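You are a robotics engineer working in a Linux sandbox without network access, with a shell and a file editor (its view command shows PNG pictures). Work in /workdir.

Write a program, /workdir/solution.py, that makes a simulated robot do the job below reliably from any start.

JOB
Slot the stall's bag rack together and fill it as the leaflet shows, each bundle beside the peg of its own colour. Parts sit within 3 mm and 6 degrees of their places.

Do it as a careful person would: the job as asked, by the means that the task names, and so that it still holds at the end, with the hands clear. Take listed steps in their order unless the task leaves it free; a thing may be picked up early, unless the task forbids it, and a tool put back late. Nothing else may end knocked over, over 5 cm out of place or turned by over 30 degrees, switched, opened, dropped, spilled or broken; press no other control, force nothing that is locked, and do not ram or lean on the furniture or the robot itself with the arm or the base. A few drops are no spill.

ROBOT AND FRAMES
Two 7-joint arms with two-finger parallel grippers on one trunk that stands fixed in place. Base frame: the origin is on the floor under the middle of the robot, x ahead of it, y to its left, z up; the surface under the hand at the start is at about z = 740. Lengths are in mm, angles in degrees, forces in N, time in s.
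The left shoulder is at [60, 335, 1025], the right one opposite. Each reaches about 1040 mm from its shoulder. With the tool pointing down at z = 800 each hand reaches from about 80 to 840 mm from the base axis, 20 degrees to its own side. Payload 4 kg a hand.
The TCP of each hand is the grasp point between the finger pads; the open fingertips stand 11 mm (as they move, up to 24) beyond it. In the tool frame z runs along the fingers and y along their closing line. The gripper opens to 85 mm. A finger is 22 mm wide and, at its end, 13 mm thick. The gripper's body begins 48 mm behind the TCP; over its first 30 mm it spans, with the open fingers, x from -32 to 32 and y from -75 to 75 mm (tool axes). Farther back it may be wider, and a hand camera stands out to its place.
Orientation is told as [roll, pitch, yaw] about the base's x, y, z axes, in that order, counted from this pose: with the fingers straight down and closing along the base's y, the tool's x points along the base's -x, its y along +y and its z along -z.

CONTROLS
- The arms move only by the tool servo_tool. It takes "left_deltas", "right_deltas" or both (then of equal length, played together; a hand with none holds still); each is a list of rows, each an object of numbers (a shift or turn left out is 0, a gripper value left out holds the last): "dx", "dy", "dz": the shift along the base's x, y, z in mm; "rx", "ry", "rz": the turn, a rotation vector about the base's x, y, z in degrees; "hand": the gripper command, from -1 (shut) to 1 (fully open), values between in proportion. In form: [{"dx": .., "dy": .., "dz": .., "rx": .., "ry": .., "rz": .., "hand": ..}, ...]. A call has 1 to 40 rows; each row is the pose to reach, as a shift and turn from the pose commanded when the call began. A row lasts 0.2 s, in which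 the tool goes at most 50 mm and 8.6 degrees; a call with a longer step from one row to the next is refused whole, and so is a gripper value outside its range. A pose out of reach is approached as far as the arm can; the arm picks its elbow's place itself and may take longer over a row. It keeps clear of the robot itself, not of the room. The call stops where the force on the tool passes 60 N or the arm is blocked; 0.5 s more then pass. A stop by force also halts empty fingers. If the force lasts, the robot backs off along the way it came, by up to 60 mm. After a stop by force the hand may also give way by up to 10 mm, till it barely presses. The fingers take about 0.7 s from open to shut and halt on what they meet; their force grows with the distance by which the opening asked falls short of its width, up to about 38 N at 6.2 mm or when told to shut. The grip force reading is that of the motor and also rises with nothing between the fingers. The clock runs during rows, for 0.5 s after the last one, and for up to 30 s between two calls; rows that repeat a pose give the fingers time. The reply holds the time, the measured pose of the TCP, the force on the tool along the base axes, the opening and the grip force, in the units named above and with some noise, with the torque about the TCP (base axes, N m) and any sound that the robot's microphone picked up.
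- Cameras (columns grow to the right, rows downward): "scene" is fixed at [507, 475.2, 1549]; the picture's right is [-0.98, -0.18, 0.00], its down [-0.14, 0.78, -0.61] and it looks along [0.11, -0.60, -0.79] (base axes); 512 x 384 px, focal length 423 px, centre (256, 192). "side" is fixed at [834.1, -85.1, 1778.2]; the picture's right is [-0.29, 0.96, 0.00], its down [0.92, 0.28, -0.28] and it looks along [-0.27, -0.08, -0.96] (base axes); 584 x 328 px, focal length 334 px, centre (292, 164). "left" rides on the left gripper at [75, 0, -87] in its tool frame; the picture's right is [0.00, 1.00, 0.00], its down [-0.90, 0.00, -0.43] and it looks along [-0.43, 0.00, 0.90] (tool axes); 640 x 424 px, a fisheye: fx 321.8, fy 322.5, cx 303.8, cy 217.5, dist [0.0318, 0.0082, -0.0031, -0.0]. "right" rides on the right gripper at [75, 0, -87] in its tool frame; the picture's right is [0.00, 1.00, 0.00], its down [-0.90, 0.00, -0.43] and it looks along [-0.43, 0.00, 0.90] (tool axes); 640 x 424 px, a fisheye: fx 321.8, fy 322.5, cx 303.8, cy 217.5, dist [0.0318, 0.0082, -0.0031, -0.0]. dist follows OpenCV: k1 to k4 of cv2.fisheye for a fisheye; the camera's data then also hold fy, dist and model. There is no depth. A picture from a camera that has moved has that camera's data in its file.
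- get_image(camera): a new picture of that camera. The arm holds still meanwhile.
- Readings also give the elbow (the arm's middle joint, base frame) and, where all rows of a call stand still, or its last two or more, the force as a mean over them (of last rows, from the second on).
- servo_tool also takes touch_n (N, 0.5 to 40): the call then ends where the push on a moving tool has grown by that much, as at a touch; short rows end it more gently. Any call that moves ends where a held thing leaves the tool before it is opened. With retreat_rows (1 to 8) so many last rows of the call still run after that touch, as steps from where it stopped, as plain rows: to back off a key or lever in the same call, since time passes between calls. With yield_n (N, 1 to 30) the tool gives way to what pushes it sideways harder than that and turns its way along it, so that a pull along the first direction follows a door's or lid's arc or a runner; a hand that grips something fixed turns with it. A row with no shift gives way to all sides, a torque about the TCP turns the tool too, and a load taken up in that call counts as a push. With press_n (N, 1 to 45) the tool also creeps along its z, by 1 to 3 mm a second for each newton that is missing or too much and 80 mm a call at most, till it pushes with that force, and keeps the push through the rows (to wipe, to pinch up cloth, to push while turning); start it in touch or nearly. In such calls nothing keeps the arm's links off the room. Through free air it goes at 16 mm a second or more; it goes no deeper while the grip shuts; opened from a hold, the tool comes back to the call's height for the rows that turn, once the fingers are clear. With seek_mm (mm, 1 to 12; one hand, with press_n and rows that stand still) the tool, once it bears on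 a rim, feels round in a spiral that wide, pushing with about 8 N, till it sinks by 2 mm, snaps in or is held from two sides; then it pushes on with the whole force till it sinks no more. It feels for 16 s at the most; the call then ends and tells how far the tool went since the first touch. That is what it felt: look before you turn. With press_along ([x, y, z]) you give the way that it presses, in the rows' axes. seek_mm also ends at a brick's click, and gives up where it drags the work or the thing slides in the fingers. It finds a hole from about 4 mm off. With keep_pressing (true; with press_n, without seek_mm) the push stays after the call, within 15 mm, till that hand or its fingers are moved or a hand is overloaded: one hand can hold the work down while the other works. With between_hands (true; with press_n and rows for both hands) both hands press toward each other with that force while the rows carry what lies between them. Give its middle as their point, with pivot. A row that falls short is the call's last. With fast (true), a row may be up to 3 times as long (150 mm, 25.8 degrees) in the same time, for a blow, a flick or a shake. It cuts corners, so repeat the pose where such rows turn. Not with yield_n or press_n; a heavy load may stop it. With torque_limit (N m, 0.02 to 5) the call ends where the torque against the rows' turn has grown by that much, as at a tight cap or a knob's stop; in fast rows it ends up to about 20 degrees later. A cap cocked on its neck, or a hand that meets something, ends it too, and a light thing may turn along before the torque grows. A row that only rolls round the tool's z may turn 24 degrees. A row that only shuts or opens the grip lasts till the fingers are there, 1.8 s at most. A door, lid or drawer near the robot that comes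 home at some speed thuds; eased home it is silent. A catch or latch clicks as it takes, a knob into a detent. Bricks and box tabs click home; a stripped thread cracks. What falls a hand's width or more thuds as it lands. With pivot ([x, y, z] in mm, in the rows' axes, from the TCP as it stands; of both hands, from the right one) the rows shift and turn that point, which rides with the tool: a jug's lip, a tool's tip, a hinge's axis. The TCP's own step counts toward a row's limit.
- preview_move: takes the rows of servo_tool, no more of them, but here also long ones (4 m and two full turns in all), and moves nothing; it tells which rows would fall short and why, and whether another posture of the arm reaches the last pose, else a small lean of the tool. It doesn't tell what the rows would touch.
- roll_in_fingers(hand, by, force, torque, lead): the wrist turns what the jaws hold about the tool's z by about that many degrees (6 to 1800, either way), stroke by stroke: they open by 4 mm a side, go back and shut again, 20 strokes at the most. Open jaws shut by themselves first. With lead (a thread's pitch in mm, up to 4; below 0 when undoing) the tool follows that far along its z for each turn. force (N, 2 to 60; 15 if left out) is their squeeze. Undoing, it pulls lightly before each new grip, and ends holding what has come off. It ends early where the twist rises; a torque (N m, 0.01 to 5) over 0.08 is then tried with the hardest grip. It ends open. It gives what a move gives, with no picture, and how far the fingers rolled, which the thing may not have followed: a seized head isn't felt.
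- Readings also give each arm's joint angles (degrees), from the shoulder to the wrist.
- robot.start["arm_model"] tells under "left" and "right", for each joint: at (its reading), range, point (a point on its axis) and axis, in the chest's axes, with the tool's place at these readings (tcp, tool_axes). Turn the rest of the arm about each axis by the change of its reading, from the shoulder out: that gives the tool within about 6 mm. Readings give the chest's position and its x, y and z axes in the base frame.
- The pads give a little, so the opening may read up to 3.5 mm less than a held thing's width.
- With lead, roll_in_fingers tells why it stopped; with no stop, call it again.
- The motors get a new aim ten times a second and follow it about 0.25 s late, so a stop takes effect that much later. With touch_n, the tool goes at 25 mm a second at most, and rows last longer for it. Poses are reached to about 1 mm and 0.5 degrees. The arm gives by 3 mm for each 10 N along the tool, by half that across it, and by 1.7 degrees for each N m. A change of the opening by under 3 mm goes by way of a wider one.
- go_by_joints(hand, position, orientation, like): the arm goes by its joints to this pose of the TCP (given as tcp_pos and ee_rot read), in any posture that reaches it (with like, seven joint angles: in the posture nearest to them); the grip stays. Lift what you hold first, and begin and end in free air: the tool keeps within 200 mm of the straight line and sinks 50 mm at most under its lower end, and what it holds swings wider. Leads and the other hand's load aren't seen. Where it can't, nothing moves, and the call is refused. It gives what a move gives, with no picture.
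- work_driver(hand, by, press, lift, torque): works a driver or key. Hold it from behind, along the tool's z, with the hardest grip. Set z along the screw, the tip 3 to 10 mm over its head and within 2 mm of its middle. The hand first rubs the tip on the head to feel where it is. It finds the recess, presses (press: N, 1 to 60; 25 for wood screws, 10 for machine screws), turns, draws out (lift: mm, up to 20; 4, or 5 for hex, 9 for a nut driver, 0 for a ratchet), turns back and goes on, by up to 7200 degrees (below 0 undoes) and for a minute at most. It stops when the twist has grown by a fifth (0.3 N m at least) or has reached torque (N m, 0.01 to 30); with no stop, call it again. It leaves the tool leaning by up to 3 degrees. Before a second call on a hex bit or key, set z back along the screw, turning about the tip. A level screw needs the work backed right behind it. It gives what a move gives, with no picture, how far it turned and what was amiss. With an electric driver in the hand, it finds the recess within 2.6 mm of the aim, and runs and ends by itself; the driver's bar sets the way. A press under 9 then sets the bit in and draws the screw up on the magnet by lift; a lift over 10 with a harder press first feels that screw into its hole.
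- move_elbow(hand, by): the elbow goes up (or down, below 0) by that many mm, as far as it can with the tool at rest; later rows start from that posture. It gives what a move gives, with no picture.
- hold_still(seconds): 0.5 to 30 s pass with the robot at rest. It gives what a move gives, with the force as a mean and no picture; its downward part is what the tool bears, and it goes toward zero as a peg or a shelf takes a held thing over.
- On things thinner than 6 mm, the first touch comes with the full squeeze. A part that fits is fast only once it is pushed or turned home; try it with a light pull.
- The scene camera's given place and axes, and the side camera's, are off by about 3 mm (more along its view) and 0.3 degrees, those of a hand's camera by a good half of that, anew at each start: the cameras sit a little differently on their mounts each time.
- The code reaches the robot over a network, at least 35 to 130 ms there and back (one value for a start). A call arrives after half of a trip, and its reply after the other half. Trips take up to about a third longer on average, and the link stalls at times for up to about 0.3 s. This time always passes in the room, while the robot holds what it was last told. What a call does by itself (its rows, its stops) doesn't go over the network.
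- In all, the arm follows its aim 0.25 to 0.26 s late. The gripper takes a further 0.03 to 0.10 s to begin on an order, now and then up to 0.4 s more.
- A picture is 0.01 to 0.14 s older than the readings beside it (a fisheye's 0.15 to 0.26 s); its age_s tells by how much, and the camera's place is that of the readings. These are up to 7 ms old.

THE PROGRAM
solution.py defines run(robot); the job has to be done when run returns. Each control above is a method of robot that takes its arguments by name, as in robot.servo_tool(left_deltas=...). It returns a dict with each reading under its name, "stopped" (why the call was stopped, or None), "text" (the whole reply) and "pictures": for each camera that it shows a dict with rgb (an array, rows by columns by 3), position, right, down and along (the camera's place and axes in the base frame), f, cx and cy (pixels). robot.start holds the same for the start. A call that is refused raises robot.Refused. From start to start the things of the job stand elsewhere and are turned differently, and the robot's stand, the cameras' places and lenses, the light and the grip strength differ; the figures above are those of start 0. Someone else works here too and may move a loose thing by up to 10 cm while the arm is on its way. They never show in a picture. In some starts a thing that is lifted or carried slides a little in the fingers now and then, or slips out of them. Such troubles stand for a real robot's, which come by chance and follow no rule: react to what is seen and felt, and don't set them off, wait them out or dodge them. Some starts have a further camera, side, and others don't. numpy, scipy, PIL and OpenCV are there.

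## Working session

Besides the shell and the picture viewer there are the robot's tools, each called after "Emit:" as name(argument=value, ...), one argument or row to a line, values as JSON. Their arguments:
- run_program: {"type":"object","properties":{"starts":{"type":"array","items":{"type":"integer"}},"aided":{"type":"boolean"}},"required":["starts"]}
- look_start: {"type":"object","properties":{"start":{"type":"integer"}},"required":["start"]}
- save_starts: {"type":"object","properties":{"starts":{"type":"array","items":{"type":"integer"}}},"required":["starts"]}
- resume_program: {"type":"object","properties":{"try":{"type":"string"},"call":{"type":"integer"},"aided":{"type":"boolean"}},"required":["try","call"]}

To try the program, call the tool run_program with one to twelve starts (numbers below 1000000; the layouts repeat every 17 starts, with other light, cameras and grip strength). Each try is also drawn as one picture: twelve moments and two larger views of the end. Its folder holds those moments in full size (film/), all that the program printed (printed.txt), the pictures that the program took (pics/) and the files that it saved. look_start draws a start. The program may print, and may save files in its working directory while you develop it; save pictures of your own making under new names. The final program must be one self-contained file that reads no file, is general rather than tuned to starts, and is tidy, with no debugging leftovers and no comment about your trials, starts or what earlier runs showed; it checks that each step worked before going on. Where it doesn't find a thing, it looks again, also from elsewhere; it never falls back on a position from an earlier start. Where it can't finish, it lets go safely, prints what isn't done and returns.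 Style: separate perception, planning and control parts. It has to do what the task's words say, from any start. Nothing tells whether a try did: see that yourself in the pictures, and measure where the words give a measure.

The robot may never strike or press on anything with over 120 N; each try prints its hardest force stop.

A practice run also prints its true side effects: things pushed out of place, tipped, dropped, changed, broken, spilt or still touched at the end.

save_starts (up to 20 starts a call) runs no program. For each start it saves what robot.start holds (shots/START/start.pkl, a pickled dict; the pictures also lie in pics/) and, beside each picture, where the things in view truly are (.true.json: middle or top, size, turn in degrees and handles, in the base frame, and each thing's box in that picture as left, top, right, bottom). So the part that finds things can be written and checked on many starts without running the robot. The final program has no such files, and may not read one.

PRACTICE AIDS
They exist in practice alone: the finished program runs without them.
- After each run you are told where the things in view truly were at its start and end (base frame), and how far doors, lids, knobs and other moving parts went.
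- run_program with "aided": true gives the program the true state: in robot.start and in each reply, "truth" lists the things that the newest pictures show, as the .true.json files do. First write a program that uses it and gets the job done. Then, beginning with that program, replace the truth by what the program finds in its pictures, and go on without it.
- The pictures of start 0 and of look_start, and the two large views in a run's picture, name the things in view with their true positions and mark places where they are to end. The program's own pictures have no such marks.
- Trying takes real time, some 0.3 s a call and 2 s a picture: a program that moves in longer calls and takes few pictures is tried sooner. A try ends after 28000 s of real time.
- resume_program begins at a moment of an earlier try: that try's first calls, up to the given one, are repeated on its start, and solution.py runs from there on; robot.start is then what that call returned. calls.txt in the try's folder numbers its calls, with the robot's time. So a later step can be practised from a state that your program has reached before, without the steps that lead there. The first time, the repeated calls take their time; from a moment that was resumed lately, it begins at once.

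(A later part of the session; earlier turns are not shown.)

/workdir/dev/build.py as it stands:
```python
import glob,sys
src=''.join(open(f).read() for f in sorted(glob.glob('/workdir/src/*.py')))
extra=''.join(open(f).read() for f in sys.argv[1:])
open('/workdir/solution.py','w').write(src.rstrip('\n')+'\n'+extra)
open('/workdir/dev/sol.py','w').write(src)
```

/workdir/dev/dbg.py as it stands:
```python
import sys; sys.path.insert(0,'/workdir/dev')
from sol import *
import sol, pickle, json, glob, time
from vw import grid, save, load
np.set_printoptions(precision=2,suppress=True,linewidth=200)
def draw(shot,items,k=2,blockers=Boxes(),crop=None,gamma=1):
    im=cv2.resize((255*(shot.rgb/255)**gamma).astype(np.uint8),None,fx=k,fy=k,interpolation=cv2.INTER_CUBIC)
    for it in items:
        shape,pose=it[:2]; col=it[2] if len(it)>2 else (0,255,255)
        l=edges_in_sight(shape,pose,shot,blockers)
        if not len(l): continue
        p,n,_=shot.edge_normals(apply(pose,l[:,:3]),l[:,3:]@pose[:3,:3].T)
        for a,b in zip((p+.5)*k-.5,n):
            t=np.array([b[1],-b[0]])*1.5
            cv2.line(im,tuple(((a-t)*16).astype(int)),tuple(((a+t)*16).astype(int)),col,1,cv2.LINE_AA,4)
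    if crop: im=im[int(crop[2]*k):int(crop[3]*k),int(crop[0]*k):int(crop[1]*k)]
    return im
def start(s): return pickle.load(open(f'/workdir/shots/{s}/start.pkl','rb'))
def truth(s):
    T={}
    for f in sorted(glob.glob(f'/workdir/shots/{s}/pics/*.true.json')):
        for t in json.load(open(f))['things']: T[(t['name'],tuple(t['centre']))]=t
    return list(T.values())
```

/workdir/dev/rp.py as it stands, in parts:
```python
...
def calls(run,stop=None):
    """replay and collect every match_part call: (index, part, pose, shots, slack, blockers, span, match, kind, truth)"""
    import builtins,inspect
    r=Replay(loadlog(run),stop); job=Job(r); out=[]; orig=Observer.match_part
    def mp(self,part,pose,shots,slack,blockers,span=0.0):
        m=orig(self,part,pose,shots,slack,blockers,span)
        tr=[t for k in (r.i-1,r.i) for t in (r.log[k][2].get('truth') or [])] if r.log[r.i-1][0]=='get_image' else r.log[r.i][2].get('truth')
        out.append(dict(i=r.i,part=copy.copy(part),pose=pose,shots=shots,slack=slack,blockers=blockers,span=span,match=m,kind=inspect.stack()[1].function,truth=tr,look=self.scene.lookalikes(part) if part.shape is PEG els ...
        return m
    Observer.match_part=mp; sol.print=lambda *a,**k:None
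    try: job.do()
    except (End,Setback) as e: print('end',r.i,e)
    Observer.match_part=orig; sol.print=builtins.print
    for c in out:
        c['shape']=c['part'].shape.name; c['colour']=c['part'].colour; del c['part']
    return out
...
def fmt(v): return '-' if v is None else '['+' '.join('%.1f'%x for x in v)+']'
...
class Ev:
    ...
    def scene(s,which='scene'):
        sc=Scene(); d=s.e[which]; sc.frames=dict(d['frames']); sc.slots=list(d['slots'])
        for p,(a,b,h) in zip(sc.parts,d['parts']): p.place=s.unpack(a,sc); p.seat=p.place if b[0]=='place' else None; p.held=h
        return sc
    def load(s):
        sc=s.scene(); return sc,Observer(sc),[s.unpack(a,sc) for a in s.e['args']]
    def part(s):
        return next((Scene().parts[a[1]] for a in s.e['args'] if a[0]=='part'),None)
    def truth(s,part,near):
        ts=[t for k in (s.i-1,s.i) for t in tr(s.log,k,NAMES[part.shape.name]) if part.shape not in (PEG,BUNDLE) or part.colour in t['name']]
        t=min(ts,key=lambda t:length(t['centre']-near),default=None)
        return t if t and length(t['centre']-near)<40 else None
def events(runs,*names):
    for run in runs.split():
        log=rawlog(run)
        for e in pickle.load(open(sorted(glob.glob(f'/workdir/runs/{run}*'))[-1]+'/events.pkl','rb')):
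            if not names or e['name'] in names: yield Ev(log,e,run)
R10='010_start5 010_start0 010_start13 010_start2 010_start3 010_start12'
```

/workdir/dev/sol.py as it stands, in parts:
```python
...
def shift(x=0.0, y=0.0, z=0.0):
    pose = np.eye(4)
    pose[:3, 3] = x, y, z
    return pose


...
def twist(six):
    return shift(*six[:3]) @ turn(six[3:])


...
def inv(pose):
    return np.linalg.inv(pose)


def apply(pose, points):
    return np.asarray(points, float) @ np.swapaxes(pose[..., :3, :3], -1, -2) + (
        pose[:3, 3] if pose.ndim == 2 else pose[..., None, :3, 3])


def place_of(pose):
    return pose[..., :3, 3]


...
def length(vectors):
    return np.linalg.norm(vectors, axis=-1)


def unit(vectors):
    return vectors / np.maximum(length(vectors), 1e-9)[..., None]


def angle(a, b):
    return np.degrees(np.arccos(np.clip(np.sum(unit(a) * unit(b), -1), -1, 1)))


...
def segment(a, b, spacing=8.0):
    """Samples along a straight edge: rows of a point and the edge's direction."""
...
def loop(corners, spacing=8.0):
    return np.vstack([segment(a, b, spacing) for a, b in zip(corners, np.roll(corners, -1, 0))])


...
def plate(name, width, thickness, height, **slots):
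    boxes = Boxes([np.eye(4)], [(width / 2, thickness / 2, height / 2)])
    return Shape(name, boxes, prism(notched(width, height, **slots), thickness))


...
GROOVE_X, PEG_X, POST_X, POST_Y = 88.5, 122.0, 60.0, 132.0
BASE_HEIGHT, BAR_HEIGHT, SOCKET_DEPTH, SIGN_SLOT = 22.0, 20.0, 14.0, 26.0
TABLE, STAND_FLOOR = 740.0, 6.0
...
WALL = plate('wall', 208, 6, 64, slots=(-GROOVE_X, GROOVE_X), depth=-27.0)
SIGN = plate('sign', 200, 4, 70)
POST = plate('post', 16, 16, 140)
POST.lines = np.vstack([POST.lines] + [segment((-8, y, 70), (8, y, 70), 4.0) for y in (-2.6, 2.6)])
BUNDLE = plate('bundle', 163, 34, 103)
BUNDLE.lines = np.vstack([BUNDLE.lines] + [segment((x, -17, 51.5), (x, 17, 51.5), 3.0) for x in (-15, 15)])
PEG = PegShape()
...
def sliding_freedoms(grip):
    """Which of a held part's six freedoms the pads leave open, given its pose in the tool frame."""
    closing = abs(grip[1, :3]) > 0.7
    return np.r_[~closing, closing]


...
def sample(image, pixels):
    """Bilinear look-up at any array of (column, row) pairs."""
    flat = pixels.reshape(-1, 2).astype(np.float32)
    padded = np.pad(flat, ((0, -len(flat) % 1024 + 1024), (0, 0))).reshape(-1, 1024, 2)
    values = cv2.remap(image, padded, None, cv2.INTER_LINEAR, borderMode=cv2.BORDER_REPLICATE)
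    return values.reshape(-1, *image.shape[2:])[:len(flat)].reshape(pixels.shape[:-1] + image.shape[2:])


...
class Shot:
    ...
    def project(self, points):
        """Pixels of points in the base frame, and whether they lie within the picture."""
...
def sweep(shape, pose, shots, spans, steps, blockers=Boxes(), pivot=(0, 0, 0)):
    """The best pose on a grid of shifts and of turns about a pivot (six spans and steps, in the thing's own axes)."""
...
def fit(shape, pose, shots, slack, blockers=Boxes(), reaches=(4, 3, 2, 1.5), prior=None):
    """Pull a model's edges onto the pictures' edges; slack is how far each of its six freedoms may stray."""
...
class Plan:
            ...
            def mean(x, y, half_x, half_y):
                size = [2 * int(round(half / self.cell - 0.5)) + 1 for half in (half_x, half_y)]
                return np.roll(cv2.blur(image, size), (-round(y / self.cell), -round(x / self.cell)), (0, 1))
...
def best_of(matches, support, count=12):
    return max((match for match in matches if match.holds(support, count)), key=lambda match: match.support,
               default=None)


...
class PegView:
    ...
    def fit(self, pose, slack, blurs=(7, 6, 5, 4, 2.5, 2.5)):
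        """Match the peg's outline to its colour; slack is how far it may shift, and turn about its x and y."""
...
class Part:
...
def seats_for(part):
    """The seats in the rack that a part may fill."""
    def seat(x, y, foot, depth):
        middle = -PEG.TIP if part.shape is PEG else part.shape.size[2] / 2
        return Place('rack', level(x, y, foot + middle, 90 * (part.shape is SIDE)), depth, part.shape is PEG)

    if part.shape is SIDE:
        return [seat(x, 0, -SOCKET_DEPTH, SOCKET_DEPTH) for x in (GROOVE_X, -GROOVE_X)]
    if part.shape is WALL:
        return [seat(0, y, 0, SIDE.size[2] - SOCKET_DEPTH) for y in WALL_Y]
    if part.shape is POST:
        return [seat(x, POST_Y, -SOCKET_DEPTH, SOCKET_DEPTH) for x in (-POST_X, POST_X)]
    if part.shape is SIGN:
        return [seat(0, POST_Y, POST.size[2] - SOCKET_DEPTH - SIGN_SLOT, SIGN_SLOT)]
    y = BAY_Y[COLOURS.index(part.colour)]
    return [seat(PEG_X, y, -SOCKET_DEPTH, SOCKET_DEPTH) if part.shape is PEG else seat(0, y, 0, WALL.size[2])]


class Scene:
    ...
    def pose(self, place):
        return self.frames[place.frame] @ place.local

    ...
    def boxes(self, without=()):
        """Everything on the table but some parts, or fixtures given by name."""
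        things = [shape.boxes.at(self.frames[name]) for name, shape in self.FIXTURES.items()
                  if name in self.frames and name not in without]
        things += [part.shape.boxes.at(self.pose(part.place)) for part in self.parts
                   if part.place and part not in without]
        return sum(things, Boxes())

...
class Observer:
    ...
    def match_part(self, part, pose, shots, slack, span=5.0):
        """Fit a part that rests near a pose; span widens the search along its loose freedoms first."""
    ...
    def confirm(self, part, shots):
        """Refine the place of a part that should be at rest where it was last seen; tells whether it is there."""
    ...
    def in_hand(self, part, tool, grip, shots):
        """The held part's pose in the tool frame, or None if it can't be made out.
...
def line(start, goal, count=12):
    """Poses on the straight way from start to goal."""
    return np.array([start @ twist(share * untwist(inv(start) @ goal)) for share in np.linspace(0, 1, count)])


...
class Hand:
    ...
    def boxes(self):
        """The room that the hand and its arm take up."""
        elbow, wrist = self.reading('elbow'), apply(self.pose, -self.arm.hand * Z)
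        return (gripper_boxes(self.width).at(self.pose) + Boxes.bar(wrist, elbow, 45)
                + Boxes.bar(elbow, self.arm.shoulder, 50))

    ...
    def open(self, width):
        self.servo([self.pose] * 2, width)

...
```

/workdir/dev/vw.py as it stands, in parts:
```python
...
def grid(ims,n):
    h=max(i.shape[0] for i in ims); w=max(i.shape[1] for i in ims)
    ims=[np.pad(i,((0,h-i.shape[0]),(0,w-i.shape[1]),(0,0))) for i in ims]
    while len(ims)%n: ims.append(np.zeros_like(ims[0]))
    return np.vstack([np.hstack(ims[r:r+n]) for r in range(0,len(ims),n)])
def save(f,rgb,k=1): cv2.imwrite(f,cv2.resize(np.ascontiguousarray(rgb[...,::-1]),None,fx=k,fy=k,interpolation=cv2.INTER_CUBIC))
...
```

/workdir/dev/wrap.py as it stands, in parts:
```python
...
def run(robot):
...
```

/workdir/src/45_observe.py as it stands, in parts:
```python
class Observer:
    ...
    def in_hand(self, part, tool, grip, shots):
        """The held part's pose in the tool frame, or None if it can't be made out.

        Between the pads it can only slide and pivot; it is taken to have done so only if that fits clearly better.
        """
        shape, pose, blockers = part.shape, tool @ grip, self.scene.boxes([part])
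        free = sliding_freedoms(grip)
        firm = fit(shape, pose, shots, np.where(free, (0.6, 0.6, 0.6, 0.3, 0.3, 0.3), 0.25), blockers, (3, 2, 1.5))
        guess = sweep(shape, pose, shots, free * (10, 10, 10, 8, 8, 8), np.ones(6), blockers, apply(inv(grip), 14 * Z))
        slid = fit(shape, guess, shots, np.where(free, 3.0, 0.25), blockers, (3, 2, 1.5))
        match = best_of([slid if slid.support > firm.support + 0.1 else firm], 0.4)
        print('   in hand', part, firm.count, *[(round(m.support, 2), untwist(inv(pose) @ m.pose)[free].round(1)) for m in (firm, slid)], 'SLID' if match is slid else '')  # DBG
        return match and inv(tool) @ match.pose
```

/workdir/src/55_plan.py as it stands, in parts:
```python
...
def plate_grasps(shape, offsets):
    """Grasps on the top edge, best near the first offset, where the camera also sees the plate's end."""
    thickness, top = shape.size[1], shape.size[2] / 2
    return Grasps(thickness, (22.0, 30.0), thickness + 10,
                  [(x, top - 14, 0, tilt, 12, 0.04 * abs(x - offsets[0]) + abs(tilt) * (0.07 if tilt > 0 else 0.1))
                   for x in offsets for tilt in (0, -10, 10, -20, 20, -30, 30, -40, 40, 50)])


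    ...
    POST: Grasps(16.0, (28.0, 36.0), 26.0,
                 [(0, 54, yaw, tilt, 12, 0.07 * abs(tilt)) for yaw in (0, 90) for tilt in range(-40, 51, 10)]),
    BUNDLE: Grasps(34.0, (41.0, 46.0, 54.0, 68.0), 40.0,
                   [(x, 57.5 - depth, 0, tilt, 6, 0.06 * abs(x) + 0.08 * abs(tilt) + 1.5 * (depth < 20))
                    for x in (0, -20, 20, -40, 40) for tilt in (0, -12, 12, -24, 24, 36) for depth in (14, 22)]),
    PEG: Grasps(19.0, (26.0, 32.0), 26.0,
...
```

```bash
cd /workdir && python3 - <<'E'
import re
p='src/20_shapes.py'; s=open(p).read()
s=s.replace("BASE_HEIGHT, BAR_HEIGHT, SOCKET_DEPTH, SIGN_SLOT = 22.0, 20.0, 14.0, 26.0","BASE_HEIGHT, BAR_HEIGHT, SOCKET_DEPTH = 22.0, 20.0, 14.0\nPOST_SLOT, SIGN_NOTCH, BAND = 26.0, 12.0, 13.0")
s=s.replace("SIGN = plate('sign', 200, 4, 70)\n","""SIGN = plate('sign', 200, 4, 70, slots=(-POST_X, POST_X), slot_width=16.4, depth=-SIGN_NOTCH)
SIGN.lines = np.vstack([SIGN.lines] + [                                # its printed panels
    loop([(-94.5, y, -19.6), (94.5, y, -19.6), (94.5, y, 29.5), (-94.5, y, 29.5)], 12.0) for y in (-2, 2)])
""")
s=s.replace("""BUNDLE.lines = np.vstack([BUNDLE.lines] + [segment((x, -17, 51.5), (x, 17, 51.5), 3.0) for x in (-15, 15)])""",
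"""BUNDLE.lines = np.vstack([BUNDLE.lines] + [                            # its band
    segment((x, y, z), end, spacing) for x in (-BAND, BAND) for y, z in ((-17, 51.5), (17, -51.5))
    for end, spacing in (((x, -y, z), 3.0), ((x, y, -z), 10.0))])""")
open(p,'w').write(s)
p='src/40_scene.py'; s=open(p).read()
s=s.replace("return [seat(0, POST_Y, POST.size[2] - SOCKET_DEPTH - SIGN_SLOT, SIGN_SLOT)]","depth = POST_SLOT + SIGN_NOTCH\n        return [seat(0, POST_Y, POST.size[2] - SOCKET_DEPTH - depth, depth)]")
open(p,'w').write(s)
E
cp dev/sol.py dev/sol_010.py; python3 dev/build.py dev/wrap.py; cd dev; cat > e1.py <<'E'
from rp import *
sol.print=lambda *a,**k:None
runs,shape=sys.argv[1],sys.argv[2]
for ev in events(runs if runs!='-' else R10,'confirm','in_hand','match_part'):
    if ev.part().shape.name!=shape: continue
    sc,ob,args=ev.load(); part=args[0]
    if ev.name=='confirm':
        old=sc.pose(part.place); m=ob.match_part(part,old,args[1],np.array([4,3,.5,.3 if part.shape is BUNDLE else 1.5,.3,2])); pose=m and m.pose; ex=m and (round(m.support,2),m.count)
    elif ev.name=='match_part':
        old=args[1]; m=ob.match_part(*args); pose=m and m.pose; ex=m and (round(m.support,2),m.count)
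    else:
        old=args[1]@args[2]; out=[]; sol.print=lambda *a,**k:out.append(a); g=ob.in_hand(*args); pose=None if g is None else args[1]@g; ex=' '.join(str(x) for x in out[0][2:]).replace('array','')
    t=ev.truth(part,place_of(old))
    if t: print(ev.run[9:],ev.i,ev.name[:7],len(args[1] if ev.name=='confirm' else args[2] if ev.name=='match_part' else args[3]),'old',fmt((place_of(old)-t['centre'])@old[:3,:3]),'new',fmt(None if pose is None else (place_of(pose)-t['centre'])@old[:3,:3]),ex)
E
python3 e1.py "010_start5 010_start0" bundle | sed 's/  */ /g' | cut -c1-170
```

```text
5 513 confirm 1 old [-3.0 0.2 0.2] new [-0.2 0.4 0.1] (0.77, 65)
5 522 in_hand 2 old [-3.4 0.5 -0.4] new [-1.1 0.5 0.7] 173 (0.43, ([-0.3, -0.1, -0.1])) (0.71, ([2.3, 1.1, 0.3])) SLID
5 525 in_hand 2 old [2.6 0.7 -1.6] new [2.9 0.6 -1.2] 171 (0.66, ([ 0.3, 0.4, -0.1])) (0.75, ([-3.5, 1.7, 0.3])) 
5 528 in_hand 2 old [3.0 0.3 -0.1] new [-1.6 -0.1 1.3] 170 (0.66, ([-0. , -0.1, -0. ])) (0.79, ([-4.6, 1.5, 1.5])) SLID
5 532 in_hand 2 old [3.5 0.4 -0.7] new [3.2 0.3 -0.7] 150 (0.72, ([-0.3, 0. , -0. ])) (0.8, ([-3.6, 1.8, 0.4])) 
5 536 match_p 2 old [3.2 -0.2 0.3] new [-0.3 -0.4 0.5] (0.9, 177)
5 539 confirm 1 old [0.0 0.5 0.5] new [-0.8 -0.3 0.5] (0.74, 72)
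5 548 in_hand 2 old [1.9 -0.2 0.0] new [1.1 -0.4 0.2] 135 (0.65, ([-0.8, 0.2, -0.3])) (0.7, ([-1.9, 1.2, 0. ])) 
5 551 in_hand 2 old [2.5 -0.4 -0.5] new [-0.6 -0.4 -0.0] 133 (0.7, ([-0.2, -0.6, -0.1])) (0.82, ([-3.2, 0.4, 0.9])) SLID
5 555 in_hand 2 old [1.3 -0.8 0.8] new [0.3 -0.7 -0.1] 112 (0.84, ([-1.1, -0.9, -0.3])) (0.76, ([-2. , 0.6, -0.5])) 
5 559 match_p 2 old [0.6 0.6 -0.4] new [-1.0 -0.1 -0.1] (0.88, 164)
5 562 confirm 1 old [-0.4 -0.2 0.5] new [-1.2 -0.9 0.3] (0.68, 72)
5 572 in_hand 2 old [2.0 -1.2 -1.5] new [0.1 -1.4 -0.4] 183 (0.75, ([-1.8, 1.1, -0.2])) (0.74, ([-2.8, 1.6, 0.4])) 
5 575 in_hand 2 old [-1.0 -0.5 0.8] new [-0.9 -0.6 0.3] 176 (0.81, ([ 0.1, -0.5, -0.1])) (0.82, ([ 0.1, -0.6, -0.1])) 
5 579 in_hand 2 old [-1.2 0.0 0.1] new [-1.1 0.0 0.1] 118 (0.78, ([ 0.1, 0. , -0. ])) (0.79, ([ 0.5, 0.3, -0.6])) 
5 583 match_p 2 old [-1.1 1.1 0.1] new [-1.0 -0.1 0.3] (0.75, 168)
0 435 confirm 1 old [-4.0 -0.3 -0.1] new [-0.1 0.5 -0.1] (0.62, 60)
0 444 in_hand 2 old [-1.5 0.0 -1.0] new [0.7 0.1 -1.2] 176 (0.55, ([ 0.9, -0.5, 0. ])) (0.75, ([ 2.1, -0.2, 0.6])) SLID
0 447 in_hand 2 old [-1.2 -0.7 -1.1] new [1.2 -0.7 -0.8] 177 (0.46, ([0.7, 0.2, 0.1])) (0.68, ([ 2.4, 0.3, -0.1])) SLID
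0 451 in_hand 2 old [-1.6 0.5 -0.4] new [-0.0 0.5 -0.6] 129 (0.51, ([0.3, 0.5, 0. ])) (0.64, ([ 1.6, -0.1, 0.8])) SLID
0 455 match_p 2 old [-1.8 1.0 0.3] new [-0.9 1.1 -0.3] (0.77, 165)
0 458 confirm 1 old [-1.2 0.7 0.4] new [-0.4 0.4 0.5] (0.79, 72)
0 471 in_hand 2 old [1.8 0.1 0.1] new [0.4 -0.0 -0.8] 178 (0.67, ([-1.4, -0.9, -0.1])) (0.65, ([-1.8, -1. , 0.1])) 
0 474 in_hand 2 old [1.2 1.2 -0.8] new [-1.6 1.3 -0.2] 176 (0.39, ([ 0.5, 0.4, -0.1])) (0.66, ([-2.8, 0.6, 0.1])) SLID
0 478 in_hand 2 old [1.0 0.0 -0.5] new [-2.1 -0.1 0.4] 134 (0.67, ([-1.6, -0.1, -0.2])) (0.85, ([-3.1, 0.9, 0.4])) SLID
0 482 match_p 2 old [2.2 -2.3 0.1] new [-1.1 -1.9 0.7] (0.73, 179)
0 485 confirm 1 old [-0.5 -0.5 0.1] new [-1.1 -0.8 0.2] (0.71, 72)
0 497 in_hand 2 old [1.7 -0.1 -0.9] new [1.1 -0.2 -1.9] 182 (0.73, ([-0.7, -1. , -0.1])) (0.66, ([-1.2, -1.4, 0.6])) 
0 500 in_hand 2 old [1.4 0.3 -0.7] new [1.2 0.2 -1.4] 176 (0.63, ([-0.3, -0.7, -0. ])) (0.61, ([-1.7, -0.3, -0.3])) 
0 504 in_hand 2 old [-0.4 -0.3 -2.3] new [-0.5 -0.3 -2.0] 116 (0.69, ([-0.1, 0.4, 0. ])) (0.72, ([ 1. , 1.9, -1.2])) 
0 508 match_p 2 old [0.5 -1.9 0.1] new [-0.4 -1.8 -0.7] (0.5, 168)
```

```bash
cd /workdir && python3 - <<'E'
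p='src/45_observe.py'; s=open(p).read()
a=s.index("        shape, pose, blockers = part.shape, tool @ grip"); b=s.index("        print('   in hand'")
s=s[:a]+'''        shape, pose, blockers = part.shape, tool @ grip, self.scene.boxes([part])
        free, pads = sliding_freedoms(grip), apply(inv(grip), 14 * Z)
        firm = fit(shape, pose, shots, np.where(free, (0.8, 0.8, 0.8, 0.3, 0.3, 0.3), 0.25), blockers, (3, 2, 1.5))
        sinking = -free[:3] * pose[2, :3]
        guesses = [sweep(shape, pose @ shift(*sunk * sinking), shots, free * 8, np.ones(6), blockers, pads)
                   for sunk in ((0,) if shape is PEG else (0, 14, 28))]
        slid = max((fit(shape, guess, shots, np.where(free, 3.0, 0.25), blockers, (3, 2, 1.5)) for guess in guesses),
                   key=lambda match: match.support * (match.count > 0.6 * firm.count))
        gain = slid.support - firm.support
        match = best_of([slid if gain > 0.1 and gain * firm.count > 8 else firm], 0.4)
'''+s[b:]
open(p,'w').write(s)
p='src/55_plan.py'; s=open(p).read()
s=s.replace("[(x, top - 14, 0, tilt, 12, 0.04 * abs(x - offsets[0]) + abs(tilt) * (0.07 if tilt > 0 else 0.1))\n                   for x in offsets for tilt in (0, -10, 10, -20, 20, -30, 30, -40, 40, 50)])",
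"[(x, top - depth, 0, tilt, 12, 0.04 * abs(x - offsets[0]) + abs(tilt - 2) / 12 + (24 - depth) / 3)\n                   for x in offsets for depth in (24, 14) for tilt in (0, -10, 10, -20, 20, -30, 30, -40, 40, 50)])")
s=s.replace("[(0, 54, yaw, tilt, 12, 0.07 * abs(tilt)) for yaw in (0, 90) for tilt in range(-40, 51, 10)]),",
"[(0, z, yaw, tilt, 12, 0.07 * abs(tilt) + (z - 44) / 3)\n                  for z in (44, 54) for yaw in (0, 90) for tilt in range(-40, 51, 10)]),")
s=s.replace("[(x, 57.5 - depth, 0, tilt, 6, 0.06 * abs(x) + 0.08 * abs(tilt) + 1.5 * (depth < 20))\n                    for x in (0, -20, 20, -40, 40) for tilt in (0, -12, 12, -24, 24, 36) for depth in (14, 22)]),",
"[(x, 57.5 - depth, 0, tilt, 6, 0.06 * abs(x) + 0.08 * abs(tilt) + 0.75 * (28 - depth))\n                    for x in (0, -20, 20, -40, 40) for tilt in (0, -12, 12, -24, 24, 36) for depth in (16, 22, 28)]),")
open(p,'w').write(s)
E
python3 dev/build.py dev/wrap.py; cd dev; cat f4.py; cat > e2.py <<'E'
from rp import *
import collections
sol.print=lambda *a,**k:None
runs=sys.argv[1]; stats=collections.defaultdict(list)
for ev in events(runs if runs!='-' else R10,'in_hand'):
    if ev.part().shape.name not in sys.argv[2:] or ev.i>620: continue
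    sc,ob,args=ev.load(); part=args[0]
    old=args[1]@args[2]; out=[]; sol.print=lambda *a,**k:out.append(a); t0=time.time(); g=ob.in_hand(*args); pose=None if g is None else args[1]@g; ex=' '.join(str(x) for x in out[0][2:]).replace('array','')
    t=ev.truth(part,place_of(old))
    if not t: continue
    c=(lambda p:apply(p,[0,0,-7])) if part.shape is PEG else place_of
    e0=(c(old)-t['centre'])@old[:3,:3]; e1=None if pose is None else (c(pose)-t['centre'])@old[:3,:3]
    stats[part.shape.name].append(time.time()-t0)
    if e1 is None or length(e1)>3 or length(e0)>4 or 'SLID' in ex: print(ev.run[9:],ev.i,part,len(args[3]),'old',fmt(e0),'new',fmt(e1),ex)
print({k:(len(v),round(np.mean(v),2)) for k,v in stats.items()})
E
export OMP_NUM_THREADS=1 OPENBLAS_NUM_THREADS=1; (python3 e2.py "010_start5 010_start3" side wall sign post > /tmp/a.txt & python3 e2.py "010_start13 010_start12" side wall sign post > /tmp/b.txt; wait); cat /tmp/a.txt /tmp/b.txt | sed 's/  */ /g' | cut -c1-150
```

```text
from f3 import *
if __name__=='__main__':
  for s in map(int,sys.argv[1:]):
    sc,arms=scene_of(s); pl=Planner(sc,arms); t0=time.time(); out=[]; n=0
    nm=lambda m:(m.part.colour[0]+m.part.shape.name[0] if m.part.shape in (PEG,BUNDLE) else m.part.shape.name)+':'+desc(sc,m)
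    while sc.due() and n<40:
        m=pl.next_move(); n+=1
        if m is None:
            p=sc.due()[0]; out.append('NONE '+str(p)); p.place=p.seat=sc.open_seats(p)[0]; continue
        final=any(distance(sc.pose(seat), sc.pose(m.target)) < 1 for seat in seats_for(m.part))
        if not final or m.cost>(24 if m.part.shape is BUNDLE else 12): out.append(nm(m)+(str(place_of(m.target.local)[:2].round()) if m.target.frame=='table' else ''))
        m.part.place=Place(m.target.frame,m.put.local,m.target.depth)
        if final: m.part.seat=m.part.place
    print('==',s,'n',n,'t',round(time.time()-t0),' | '.join(out))Traceback (most recent call last):
  File "/workdir/dev/e2.py", line 8, in <module>
    old=args[1]@args[2]; out=[]; sol.print=lambda *a,**k:out.append(a); t0=time.time(); g=ob.in_hand(*args); pose=None if g is None else args[1]@g; ex=' '.join(str(x) for x in out[0][2:]).replace('array','')
                                                                                          ~~~~~~~~~~^^^^^^^
  File "/workdir/dev/sol.py", line 1091, in in_hand
    sinking = -free[:3] * pose[2, :3]
              ^^^^^^^^^
TypeError: The numpy boolean negative, the `-` operator, is not supported, use the `~` operator or the logical_not function instead.
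Traceback (most recent call last):
  File "/workdir/dev/e2.py", line 8, in <module>
    old=args[1]@args[2]; out=[]; sol.print=lambda *a,**k:out.append(a); t0=time.time(); g=ob.in_hand(*args); pose=None if g is None else args[1]@g; ex=' '.join(str(x) for x in out[0][2:]).replace('array','')
                                                                                          ~~~~~~~~~~^^^^^^^
  File "/workdir/dev/sol.py", line 1091, in in_hand
    sinking = -free[:3] * pose[2, :3]
              ^^^^^^^^^
TypeError: The numpy boolean negative, the `-` operator, is not supported, use the `~` operator or the logical_not function instead.
```

```bash
cd /workdir && sed -i 's/sinking = -free\[:3\] \* pose\[2, :3\]/sinking = free[:3] * -pose[2, :3]/' src/45_observe.py && python3 dev/build.py dev/wrap.py; cd dev; export OMP_NUM_THREADS=1 OPENBLAS_NUM_THREADS=1; (python3 e2.py "010_start5 010_start3" side wall sign post > /tmp/a.txt & python3 e2.py "010_start13 010_start12" side wall sign post > /tmp/b.txt; wait); cat /tmp/a.txt /tmp/b.txt | sed 's/  */ /g' | cut -c1-150
```

```text
5 35 side 2 old [-1.1 -0.5 3.2] new [-0.4 -0.6 0.2] 187 (0.44, ([ 0.8, -0.5, 0.1])) (0.72, ([ 0.7, -2.9, 2.6])) SLID
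5 46 side 2 old [-1.8 0.9 0.5] new [-2.3 0.8 -0.1] 158 (0.63, ([ 0.3, -0.8, 0.1])) (0.8, ([-0.5, -0.6, 2. ])) SLID
5 62 side 2 old [0.4 0.0 3.9] new [0.6 -0.1 1.0] 187 (0.42, ([ 0.3, -0.4, 0. ])) (0.71, ([ 0.3, -2.9, 2.6])) SLID
5 76 side 2 old [1.0 0.2 17.8] new [-2.3 0.1 0.9] 185 (0.22, ([-0.6, -0.1, -0.1])) (0.64, ([ -3.4, -17. , 2. ])) SLID
5 79 side 2 old [-2.5 0.4 6.0] new [-1.3 0.3 1.8] 201 (0.44, ([ 1. , -1.1, -0. ])) (0.75, ([ 1.3, -4.3, 0.5])) SLID
5 472 sign 1 old [0.8 -0.0 5.9] new [0.8 -0.1 6.0] 46 (0.91, ([0. , 0.1, 0. ])) (0.93, ([1.1, 0.6, 0.9])) 
5 474 sign 1 old [0.1 0.6 4.5] new [0.1 0.7 4.6] 38 (0.84, ([-0., 0., 0.])) (1.0, ([-3.1, -7.2, 8.2])) 
5 476 sign 1 old [-2.8 0.1 -2.8] new [-2.6 0.1 -2.8] 28 (0.89, ([ 0.2, -0. , 0. ])) (0.95, ([-2.6, -7.7, 4.1])) 
3 69 side 2 old [0.9 -0.7 0.9] new [0.7 -0.7 0.3] 125 (0.73, ([ 0.1, -0.9, 0.2])) (0.84, ([-0.2, -0.6, 1.4])) SLID
3 86 wall 2 old [4.6 -0.0 18.9] new [0.6 -0.0 1.8] 138 (0.33, ([-0.3, 0.1, -0. ])) (0.75, ([ -4. , -17.1, -0.1])) SLID
3 89 wall 2 old [3.2 0.2 9.2] new [-0.9 0.1 0.8] 138 (0.45, ([-0.2, -0.3, 0. ])) (0.8, ([-4.1, -8.5, 0.1])) SLID
3 121 wall 2 old [0.5 -0.1 2.9] new [-1.1 -0.1 0.4] 138 (0.51, ([-0.6, -0.4, -0. ])) (0.77, ([-1.6, -2.5, 2.3])) SLID
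3 200 wall 2 old [4.2 -0.3 0.8] new [-1.1 -0.3 0.5] 130 (0.65, ([ 0.2, -0.2, 0.1])) (0.81, ([-5.3, -0.3, 0.2])) SLID
3 368 post 2 old [0.5 1.2 0.6] new [-4.3 1.0 -2.5] 106 (0.51, ([-0.3, 0.2, 0. ])) (0.63, ([-4.8, -3.1, 1.2])) SLID
3 371 post 2 old [-3.8 0.4 -3.4] new [-3.8 0.4 -3.2] 115 (0.57, ([0. , 0.2, 0. ])) (0.66, ([ 2.4, 1.9, -0.7])) 
3 404 post 2 old [2.8 0.7 -1.5] new [-2.5 0.7 -24.8] 119 (0.39, ([-0.2, -0. , 0. ])) (0.58, ([ -5.4, -23.3, 2.6])) SLID
3 407 post 2 old [-2.9 0.2 -3.5] new [-2.8 0.2 -3.6] 121 (0.47, ([ 0., -0., 0.])) (0.53, ([ 5.3, -5. , 3. ])) 
3 411 post 2 old [-1.8 -0.2 -3.7] new [-1.8 -0.1 -3.8] 90 (0.44, ([-0. , -0.1, 0. ])) (0.53, ([ 1.9, -7. , 6.1])) 
3 479 sign 2 old [-6.4 -0.2 12.7] new [-6.7 -0.2 12.1] 125 (0.7, ([-0.3, -0.6, -0.1])) (0.72, ([-0.6, -4.5, 1.6])) 
3 482 sign 2 old [-6.3 -0.2 11.2] new [-6.5 -0.2 11.3] 127 (0.76, ([-0.2, 0.1, 0. ])) (0.7, ([0.4, 1.6, 0.2])) 
3 490 sign 2 old [-7.6 -0.1 7.9] new [-7.8 0.0 7.5] 128 (0.64, ([-0.2, -0.3, -0.1])) (0.71, ([-3.1, 5. , -1.4])) 
3 497 sign 2 old [-7.1 -0.3 9.0] new [-7.3 -0.3 8.9] 125 (0.7, ([-0.1, -0.1, -0. ])) (0.69, ([-0.4, -5.1, 0.8])) 
3 500 sign 2 old [-7.4 -1.3 8.4] new [-7.4 -1.3 8.3] 127 (0.73, ([ 0. , -0.1, -0. ])) (0.79, ([ 1.9, -5.3, 2.5])) 
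3 507 sign 2 old [-6.6 -0.1 7.0] new [-6.5 -0.1 7.2] 125 (0.7, ([0.1, 0.2, 0. ])) (0.67, ([-1.1, 5.3, -3.4])) 
3 510 sign 2 old [-7.6 -0.3 6.9] new [-8.0 -0.2 7.1] 128 (0.73, ([-0.3, 0.2, 0. ])) (0.69, ([-2.2, -9.3, 6.8])) 
3 519 sign 2 old [-7.0 0.5 7.2] new [-6.8 0.5 7.5] 126 (0.67, ([0.2, 0.3, 0. ])) (0.71, ([ 0.4, 4.4, -3.7])) 
3 522 sign 2 old [-7.2 0.7 6.2] new [-7.5 0.7 6.0] 128 (0.72, ([-0.3, -0.1, -0. ])) (0.74, ([-0.9, 1.1, -0.4])) 
3 529 sign 2 old [-8.7 -0.9 5.5] new [-5.4 -0.9 6.4] 129 (0.7, ([ 0. , -0.2, -0. ])) (0.81, ([ 3.3, 0.8, -0.8])) SLID
3 536 sign 2 old [-3.5 -0.5 7.4] new [-4.1 -0.5 7.0] 120 (0.78, ([-0.5, -0.4, -0.1])) (0.77, ([ 1.6, 3. , -3.7])) 
3 539 sign 2 old [-3.2 -0.1 7.2] new [-3.5 -0.2 7.2] 125 (0.79, ([-0.3, -0. , -0. ])) (0.8, ([-2.1, 2.5, -1.6])) 
3 546 sign 2 old [-4.6 -0.1 6.3] new [-5.1 -0.2 6.3] 120 (0.76, ([-0.4, -0.1, -0. ])) (0.72, ([-0.7, 2.6, -2.4])) 
3 549 sign 2 old [-4.9 0.0 6.2] new [-5.4 0.0 6.0] 125 (0.75, ([-0.5, -0.1, -0. ])) (0.72, ([ -0.6, -10.5, 8.3])) 
3 557 sign 2 old [-5.8 -0.2 7.2] new [-6.2 -0.2 7.1] 120 (0.72, ([-0.4, -0. , -0. ])) (0.72, ([-0.5, 3.4, -2.9])) 
3 560 sign 2 old [-5.9 0.1 7.2] new [-6.2 0.1 7.2] 125 (0.74, ([-0.3, -0. , -0. ])) (0.75, ([ 0.1, -11.4, 7.3])) 
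3 567 sign 2 old [-4.4 -0.4 5.9] new [-4.6 -0.5 5.9] 125 (0.78, ([-0.2, -0.1, -0. ])) (0.78, ([-0.5, 1.8, -1.4])) 
3 574 sign 2 old [-5.0 -0.5 5.2] new [-4.9 -0.6 5.2] 120 (0.72, ([ 0.1, 0. , -0. ])) (0.75, ([ 0.9, 3.2, -3.2])) 
3 577 sign 2 old [-4.8 -0.9 5.0] new [-5.0 -0.9 5.1] 126 (0.76, ([-0.2, 0.1, -0. ])) (0.8, ([-0.2, 2. , -1.4])) 
3 585 sign 2 old [-5.6 0.1 3.6] new [-5.6 -0.0 4.1] 121 (0.76, ([-0. , 0.5, 0.1])) (0.78, ([ 0.6, 3.3, -1.4])) 
3 588 sign 2 old [-5.4 0.6 4.0] new [-5.6 0.7 4.0] 126 (0.61, ([-0.2, 0.1, 0. ])) (0.7, ([-4.9, 4.2, 0.5])) 
3 596 sign 2 old [-4.3 0.8 4.3] new [-7.0 0.8 10.7] 121 (0.6, ([0.1, 0.4, 0.1])) (0.75, ([-2.7, 6.5, -2.6])) SLID
3 599 sign 2 old [-5.1 0.1 4.2] new [-4.9 0.1 4.3] 124 (0.79, ([0.2, 0.1, 0. ])) (0.8, ([ 1.7, 2.3, -1.6])) 
3 606 sign 2 old [-4.8 -0.9 4.4] new [-4.7 -0.9 4.8] 125 (0.78, ([0.1, 0.3, 0.1])) (0.8, ([ 0.3, 1.9, -0.6])) 
3 613 sign 2 old [-4.1 0.1 4.3] new [-4.6 0.2 4.3] 124 (0.65, ([-0.5, 0. , -0. ])) (0.7, ([ 0.6, -8.2, 7.4])) 
3 616 sign 2 old [-5.2 -0.3 4.2] new [-5.1 -0.4 4.5] 125 (0.79, ([0. , 0.3, 0.1])) (0.73, ([5.3, 0.3, 0.6])) 
{'side': (16, np.float64(1.3)), 'wall': (34, np.float64(1.13)), 'post': (15, np.float64(1.01)), 'sign': (56, np.float64(1.17))}
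13 70 side 2 old [-2.1 -0.8 -0.7] new [-1.4 -0.8 0.2] 134 (0.43, ([ 0.1, 0.3, -0.1])) (0.62, ([ 0.7, 0.9, -2.4])) SLID
13 118 wall 2 old [3.6 0.3 1.0] new [0.3 0.3 0.8] 128 (0.54, ([ 0. , -0.1, 0.1])) (0.74, ([-3.2, -0.3, 0.5])) SLID
13 148 wall 2 old [1.0 -0.6 3.1] new [0.1 -0.6 0.1] 113 (0.42, ([-0.4, -0.2, 0.1])) (0.79, ([-0.9, -3. , 2.7])) SLID
13 424 post 2 old [1.4 0.1 20.1] new [-0.4 0.1 1.3] 108 (0.59, ([-0.9, -0.1, 0. ])) (0.76, ([ -1.8, -18.8, 0. ])) SLID
13 427 post 2 old [1.2 0.9 19.1] new [0.9 0.9 -1.0] 102 (0.55, ([-0.3, -0. , 0. ])) (0.73, ([ -0.3, -20.1, 0.1])) SLID
13 434 post 2 old [-1.0 0.1 16.8] new [0.5 0.0 -2.2] 100 (0.6, ([ 0.5, 0. , -0.1])) (0.74, ([ 1.6, -19.1, -0.5])) SLID
13 441 post 2 old [-1.8 -1.0 16.9] new [-0.8 -1.0 1.5] 103 (0.46, ([ 0.4, -0. , -0.1])) (0.75, ([ 1. , -15.4, -1.4])) SLID
13 444 post 2 old [-0.8 -0.3 5.4] new [-1.1 -0.2 -0.2] 109 (0.55, ([-0. , -0.2, -0.1])) (0.71, ([-0.3, -5.6, -1.7])) SLID
12 191 side 2 old [-1.7 -0.9 0.5] new [0.0 -1.0 0.7] 159 (0.61, ([ 0.2, 0.3, -0. ])) (0.76, ([ 1.7, 0.3, -0.2])) SLID
12 223 side 2 old [-0.7 -0.6 -0.3] new [-1.1 -0.6 -0.9] 130 (0.55, ([ 0.1, -0.5, 0.2])) (0.75, ([-0.4, -0.6, 1.6])) SLID
{'side': (12, np.float64(1.29)), 'wall': (31, np.float64(1.14)), 'post': (17, np.float64(0.91)), 'sign': (31, np.float64(1.15))}
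```

```bash
cd /workdir/dev && cat > e3.py <<'E'
from rp import *
sol.print=lambda *a,**k:None
run=sys.argv[1]; want=list(map(int,sys.argv[2:])); ims=[]
for ev in events(run,'in_hand'):
    if ev.i not in want: continue
    sc,ob,args=ev.load(); part=args[0]; old=args[1]@args[2]; g=ob.in_hand(*args)
    print(ev.i,ev.truth(part,place_of(old)),place_of(old),angle(old[:3,2],Z))
    for sh in args[3]:
        half=150; u,v=sh.project(place_of(old))[0]; u=np.clip(u,half,640-half); v=np.clip(v,half,424-half)
        ims.append(draw(sh,[(part.shape,old,(0,255,255))]+([(part.shape,args[1]@g,(255,0,255))] if g is not None else []),k=2,blockers=sc.boxes([part]),crop=(u-half,u+half,v-half,v+half),gamma=.8))
save('../v/a.png',grid(ims,2))
E
python3 e3.py 010_start3 368 479
```

```text
368 {'name': 'sign post', 'centre': [656.0, 125.0, 881.0], 'size': [16.0, 16.0, 140.0], 'yaw': -94.0, 'tilt': 1, 'foot_top_z': [811.0, 951.0]} [657.17 124.42 881.62] 0.03887289671687827
479 {'name': 'stall sign', 'centre': [611.0, 329.0, 832.0], 'size': [200.0, 4.0, 70.0], 'yaw': -90.0, 'tilt': 3, 'foot_top_z': [793.0, 872.0]} [611.19 322.64 844.71] 0.07227756190276943
```

View /workdir/v/a.png

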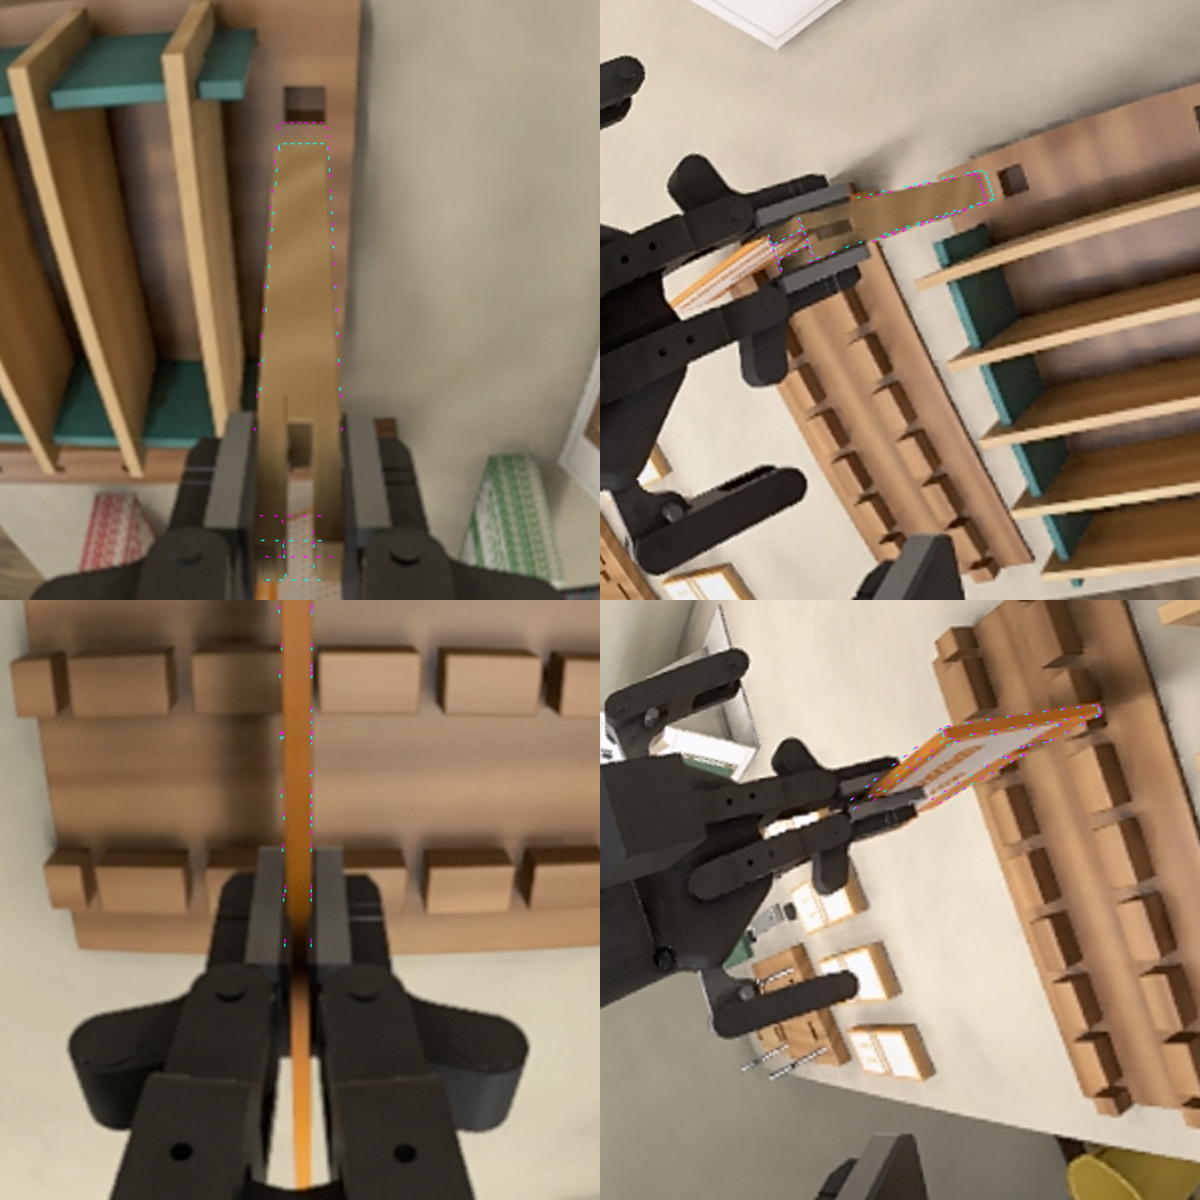

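```bash
cd /workdir/dev && cat > e4.py <<'E'
from rp import *
import collections
sol.print=lambda *a,**k:None
def regrad(sh,k,blur):
    tone=cv2.GaussianBlur(np.log(sh.rgb+40),(0,0),0.6)
    m=tone.mean(2,keepdims=True); ch=tone-m
    if blur: ch=cv2.GaussianBlur(ch,(0,0),blur)
    tone=m+k*ch
    gx,gy=(cv2.Sobel(tone,cv2.CV_32F,dx,1-dx,scale=0.125) for dx in (1,0))
    sh.gradient=np.dstack([gx,gy]).reshape(*tone.shape[:2],2,3); sh.tensor=np.dstack([(gx*gx).sum(2),(gx*gy).sum(2),(gy*gy).sum(2)])
res=collections.defaultdict(list); rng=np.random.default_rng(0); n=0
for ev in events(sys.argv[1],'in_hand'):
    if ev.part().shape.name not in ('post','wall','side','bundle') or ev.i>620: continue
    n+=1
    if ev.part().shape.name!='post' and n%3: continue
    sc,ob,args=ev.load(); part=args[0]; old=args[1]@args[2]; t=ev.truth(part,place_of(old))
    if not t or length(place_of(old)-t['centre'])>2.2: continue
    bl=sc.boxes([part]); offs=[twist(np.r_[unit(rng.normal(size=3))*6,rng.normal(size=3)*2]) for _ in range(3)]
    for cfg in ((1,0),(2,0),(3,0),(3,.6),(4.5,.8)):
        for sh in args[3]: regrad(sh,*cfg)
        s=np.array([1,.5,1,.3,.5,.3])
        a=fit(part.shape,old,args[3],s,bl,(3,2,1.5)).support
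        b=np.mean([fit(part.shape,old@o,args[3],s,bl,(3,2,1.5)).support for o in offs])
        res[part.shape.name,cfg].append((a,b))
for k in sorted(res): v=np.array(res[k]); print(k,len(v),v.mean(0),round(np.mean(v[:,0]-v[:,1]),3))
E
export OMP_NUM_THREADS=1 OPENBLAS_NUM_THREADS=1; (python3 e4.py "010_start5 010_start3 010_start0" > /tmp/a.txt & python3 e4.py "010_start13 010_start12 010_start2" > /tmp/b.txt; wait); cat /tmp/a.txt /tmp/b.txt
```

```text
('bundle', (1, 0)) 4 [0.75 0.32] 0.431
('bundle', (2, 0)) 4 [0.77 0.34] 0.427
('bundle', (3, 0)) 4 [0.77 0.35] 0.419
('bundle', (3, 0.6)) 4 [0.77 0.35] 0.428
('bundle', (4.5, 0.8)) 4 [0.77 0.35] 0.419
('post', (1, 0)) 13 [0.64 0.29] 0.348
('post', (2, 0)) 13 [0.66 0.3 ] 0.361
('post', (3, 0)) 13 [0.67 0.29] 0.379
('post', (3, 0.6)) 13 [0.67 0.29] 0.372
('post', (4.5, 0.8)) 13 [0.67 0.28] 0.383
('side', (1, 0)) 6 [0.74 0.24] 0.494
('side', (2, 0)) 6 [0.72 0.24] 0.477
('side', (3, 0)) 6 [0.67 0.23] 0.446
('side', (3, 0.6)) 6 [0.67 0.22] 0.445
('side', (4.5, 0.8)) 6 [0.66 0.21] 0.449
('wall', (1, 0)) 14 [0.82 0.26] 0.562
('wall', (2, 0)) 14 [0.85 0.26] 0.584
('wall', (3, 0)) 14 [0.85 0.27] 0.576
('wall', (3, 0.6)) 14 [0.84 0.27] 0.572
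('wall', (4.5, 0.8)) 14 [0.85 0.27] 0.58
('bundle', (1, 0)) 1 [0.64 0.39] 0.246
('bundle', (2, 0)) 1 [0.67 0.38] 0.294
('bundle', (3, 0)) 1 [0.7  0.38] 0.314
('bundle', (3, 0.6)) 1 [0.7  0.34] 0.36
('bundle', (4.5, 0.8)) 1 [0.7  0.33] 0.37
('post', (1, 0)) 12 [0.71 0.29] 0.411
('post', (2, 0)) 12 [0.73 0.29] 0.441
('post', (3, 0)) 12 [0.75 0.3 ] 0.454
('post', (3, 0.6)) 12 [0.76 0.29] 0.471
('post', (4.5, 0.8)) 12 [0.74 0.29] 0.449
('side', (1, 0)) 10 [0.68 0.23] 0.447
('side', (2, 0)) 10 [0.68 0.22] 0.462
('side', (3, 0)) 10 [0.67 0.22] 0.448
('side', (3, 0.6)) 10 [0.66 0.22] 0.442
('side', (4.5, 0.8)) 10 [0.65 0.22] 0.431
('wall', (1, 0)) 10 [0.84 0.31] 0.536
('wall', (2, 0)) 10 [0.84 0.3 ] 0.543
('wall', (3, 0)) 10 [0.85 0.3 ] 0.548
('wall', (3, 0.6)) 10 [0.84 0.3 ] 0.543
('wall', (4.5, 0.8)) 10 [0.84 0.3 ] 0.546
```

```bash
cd /workdir/dev && cat > e5.py <<'E'
from rp import *
sol.print=lambda *a,**k:None
ims=[]
for ev in events('010_start5 010_start13 010_start12','in_hand','confirm'):
    if ev.part().shape is not POST: continue
    sc,ob,args=ev.load(); part=args[0]
    if ev.name=='confirm': ob.confirm(*args); old=sc.pose(part.place); shots=args[1]
    else: old=args[1]@args[2]; shots=args[3]
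    t=ev.truth(part,place_of(old))
    if not t or length(place_of(old)-t['centre'])>1.5: continue
    for sh in shots:
        e=apply(inv(old),sh.eye)
        if abs(e[0])<.4*length(e): continue
        y=np.arange(-14,14,1/6); z=np.arange(80,20,-1/6)
        pts=apply(old,np.stack(np.broadcast_arrays(8*np.sign(e[0]),y[None],z[:,None]),-1))
        im=(255*(sample(sh.rgb,sh.project(pts)[0])/255)**.7).clip(0,255).astype(np.uint8).copy()
        for zz in (70,44): cv2.line(im,(0,(80-zz)*6),(25,(80-zz)*6),(0,0,255),1)
        for yy in (-8,-2.2,2.2,8): cv2.line(im,(int((yy+14)*6),0),(int((yy+14)*6),25),(0,0,255),1)
        ims.append(im)
print(len(ims)); save('../v/a.png',grid(ims[::max(1,len(ims)//14)][:14],7))
E
python3 e5.py
```

```text
10
```

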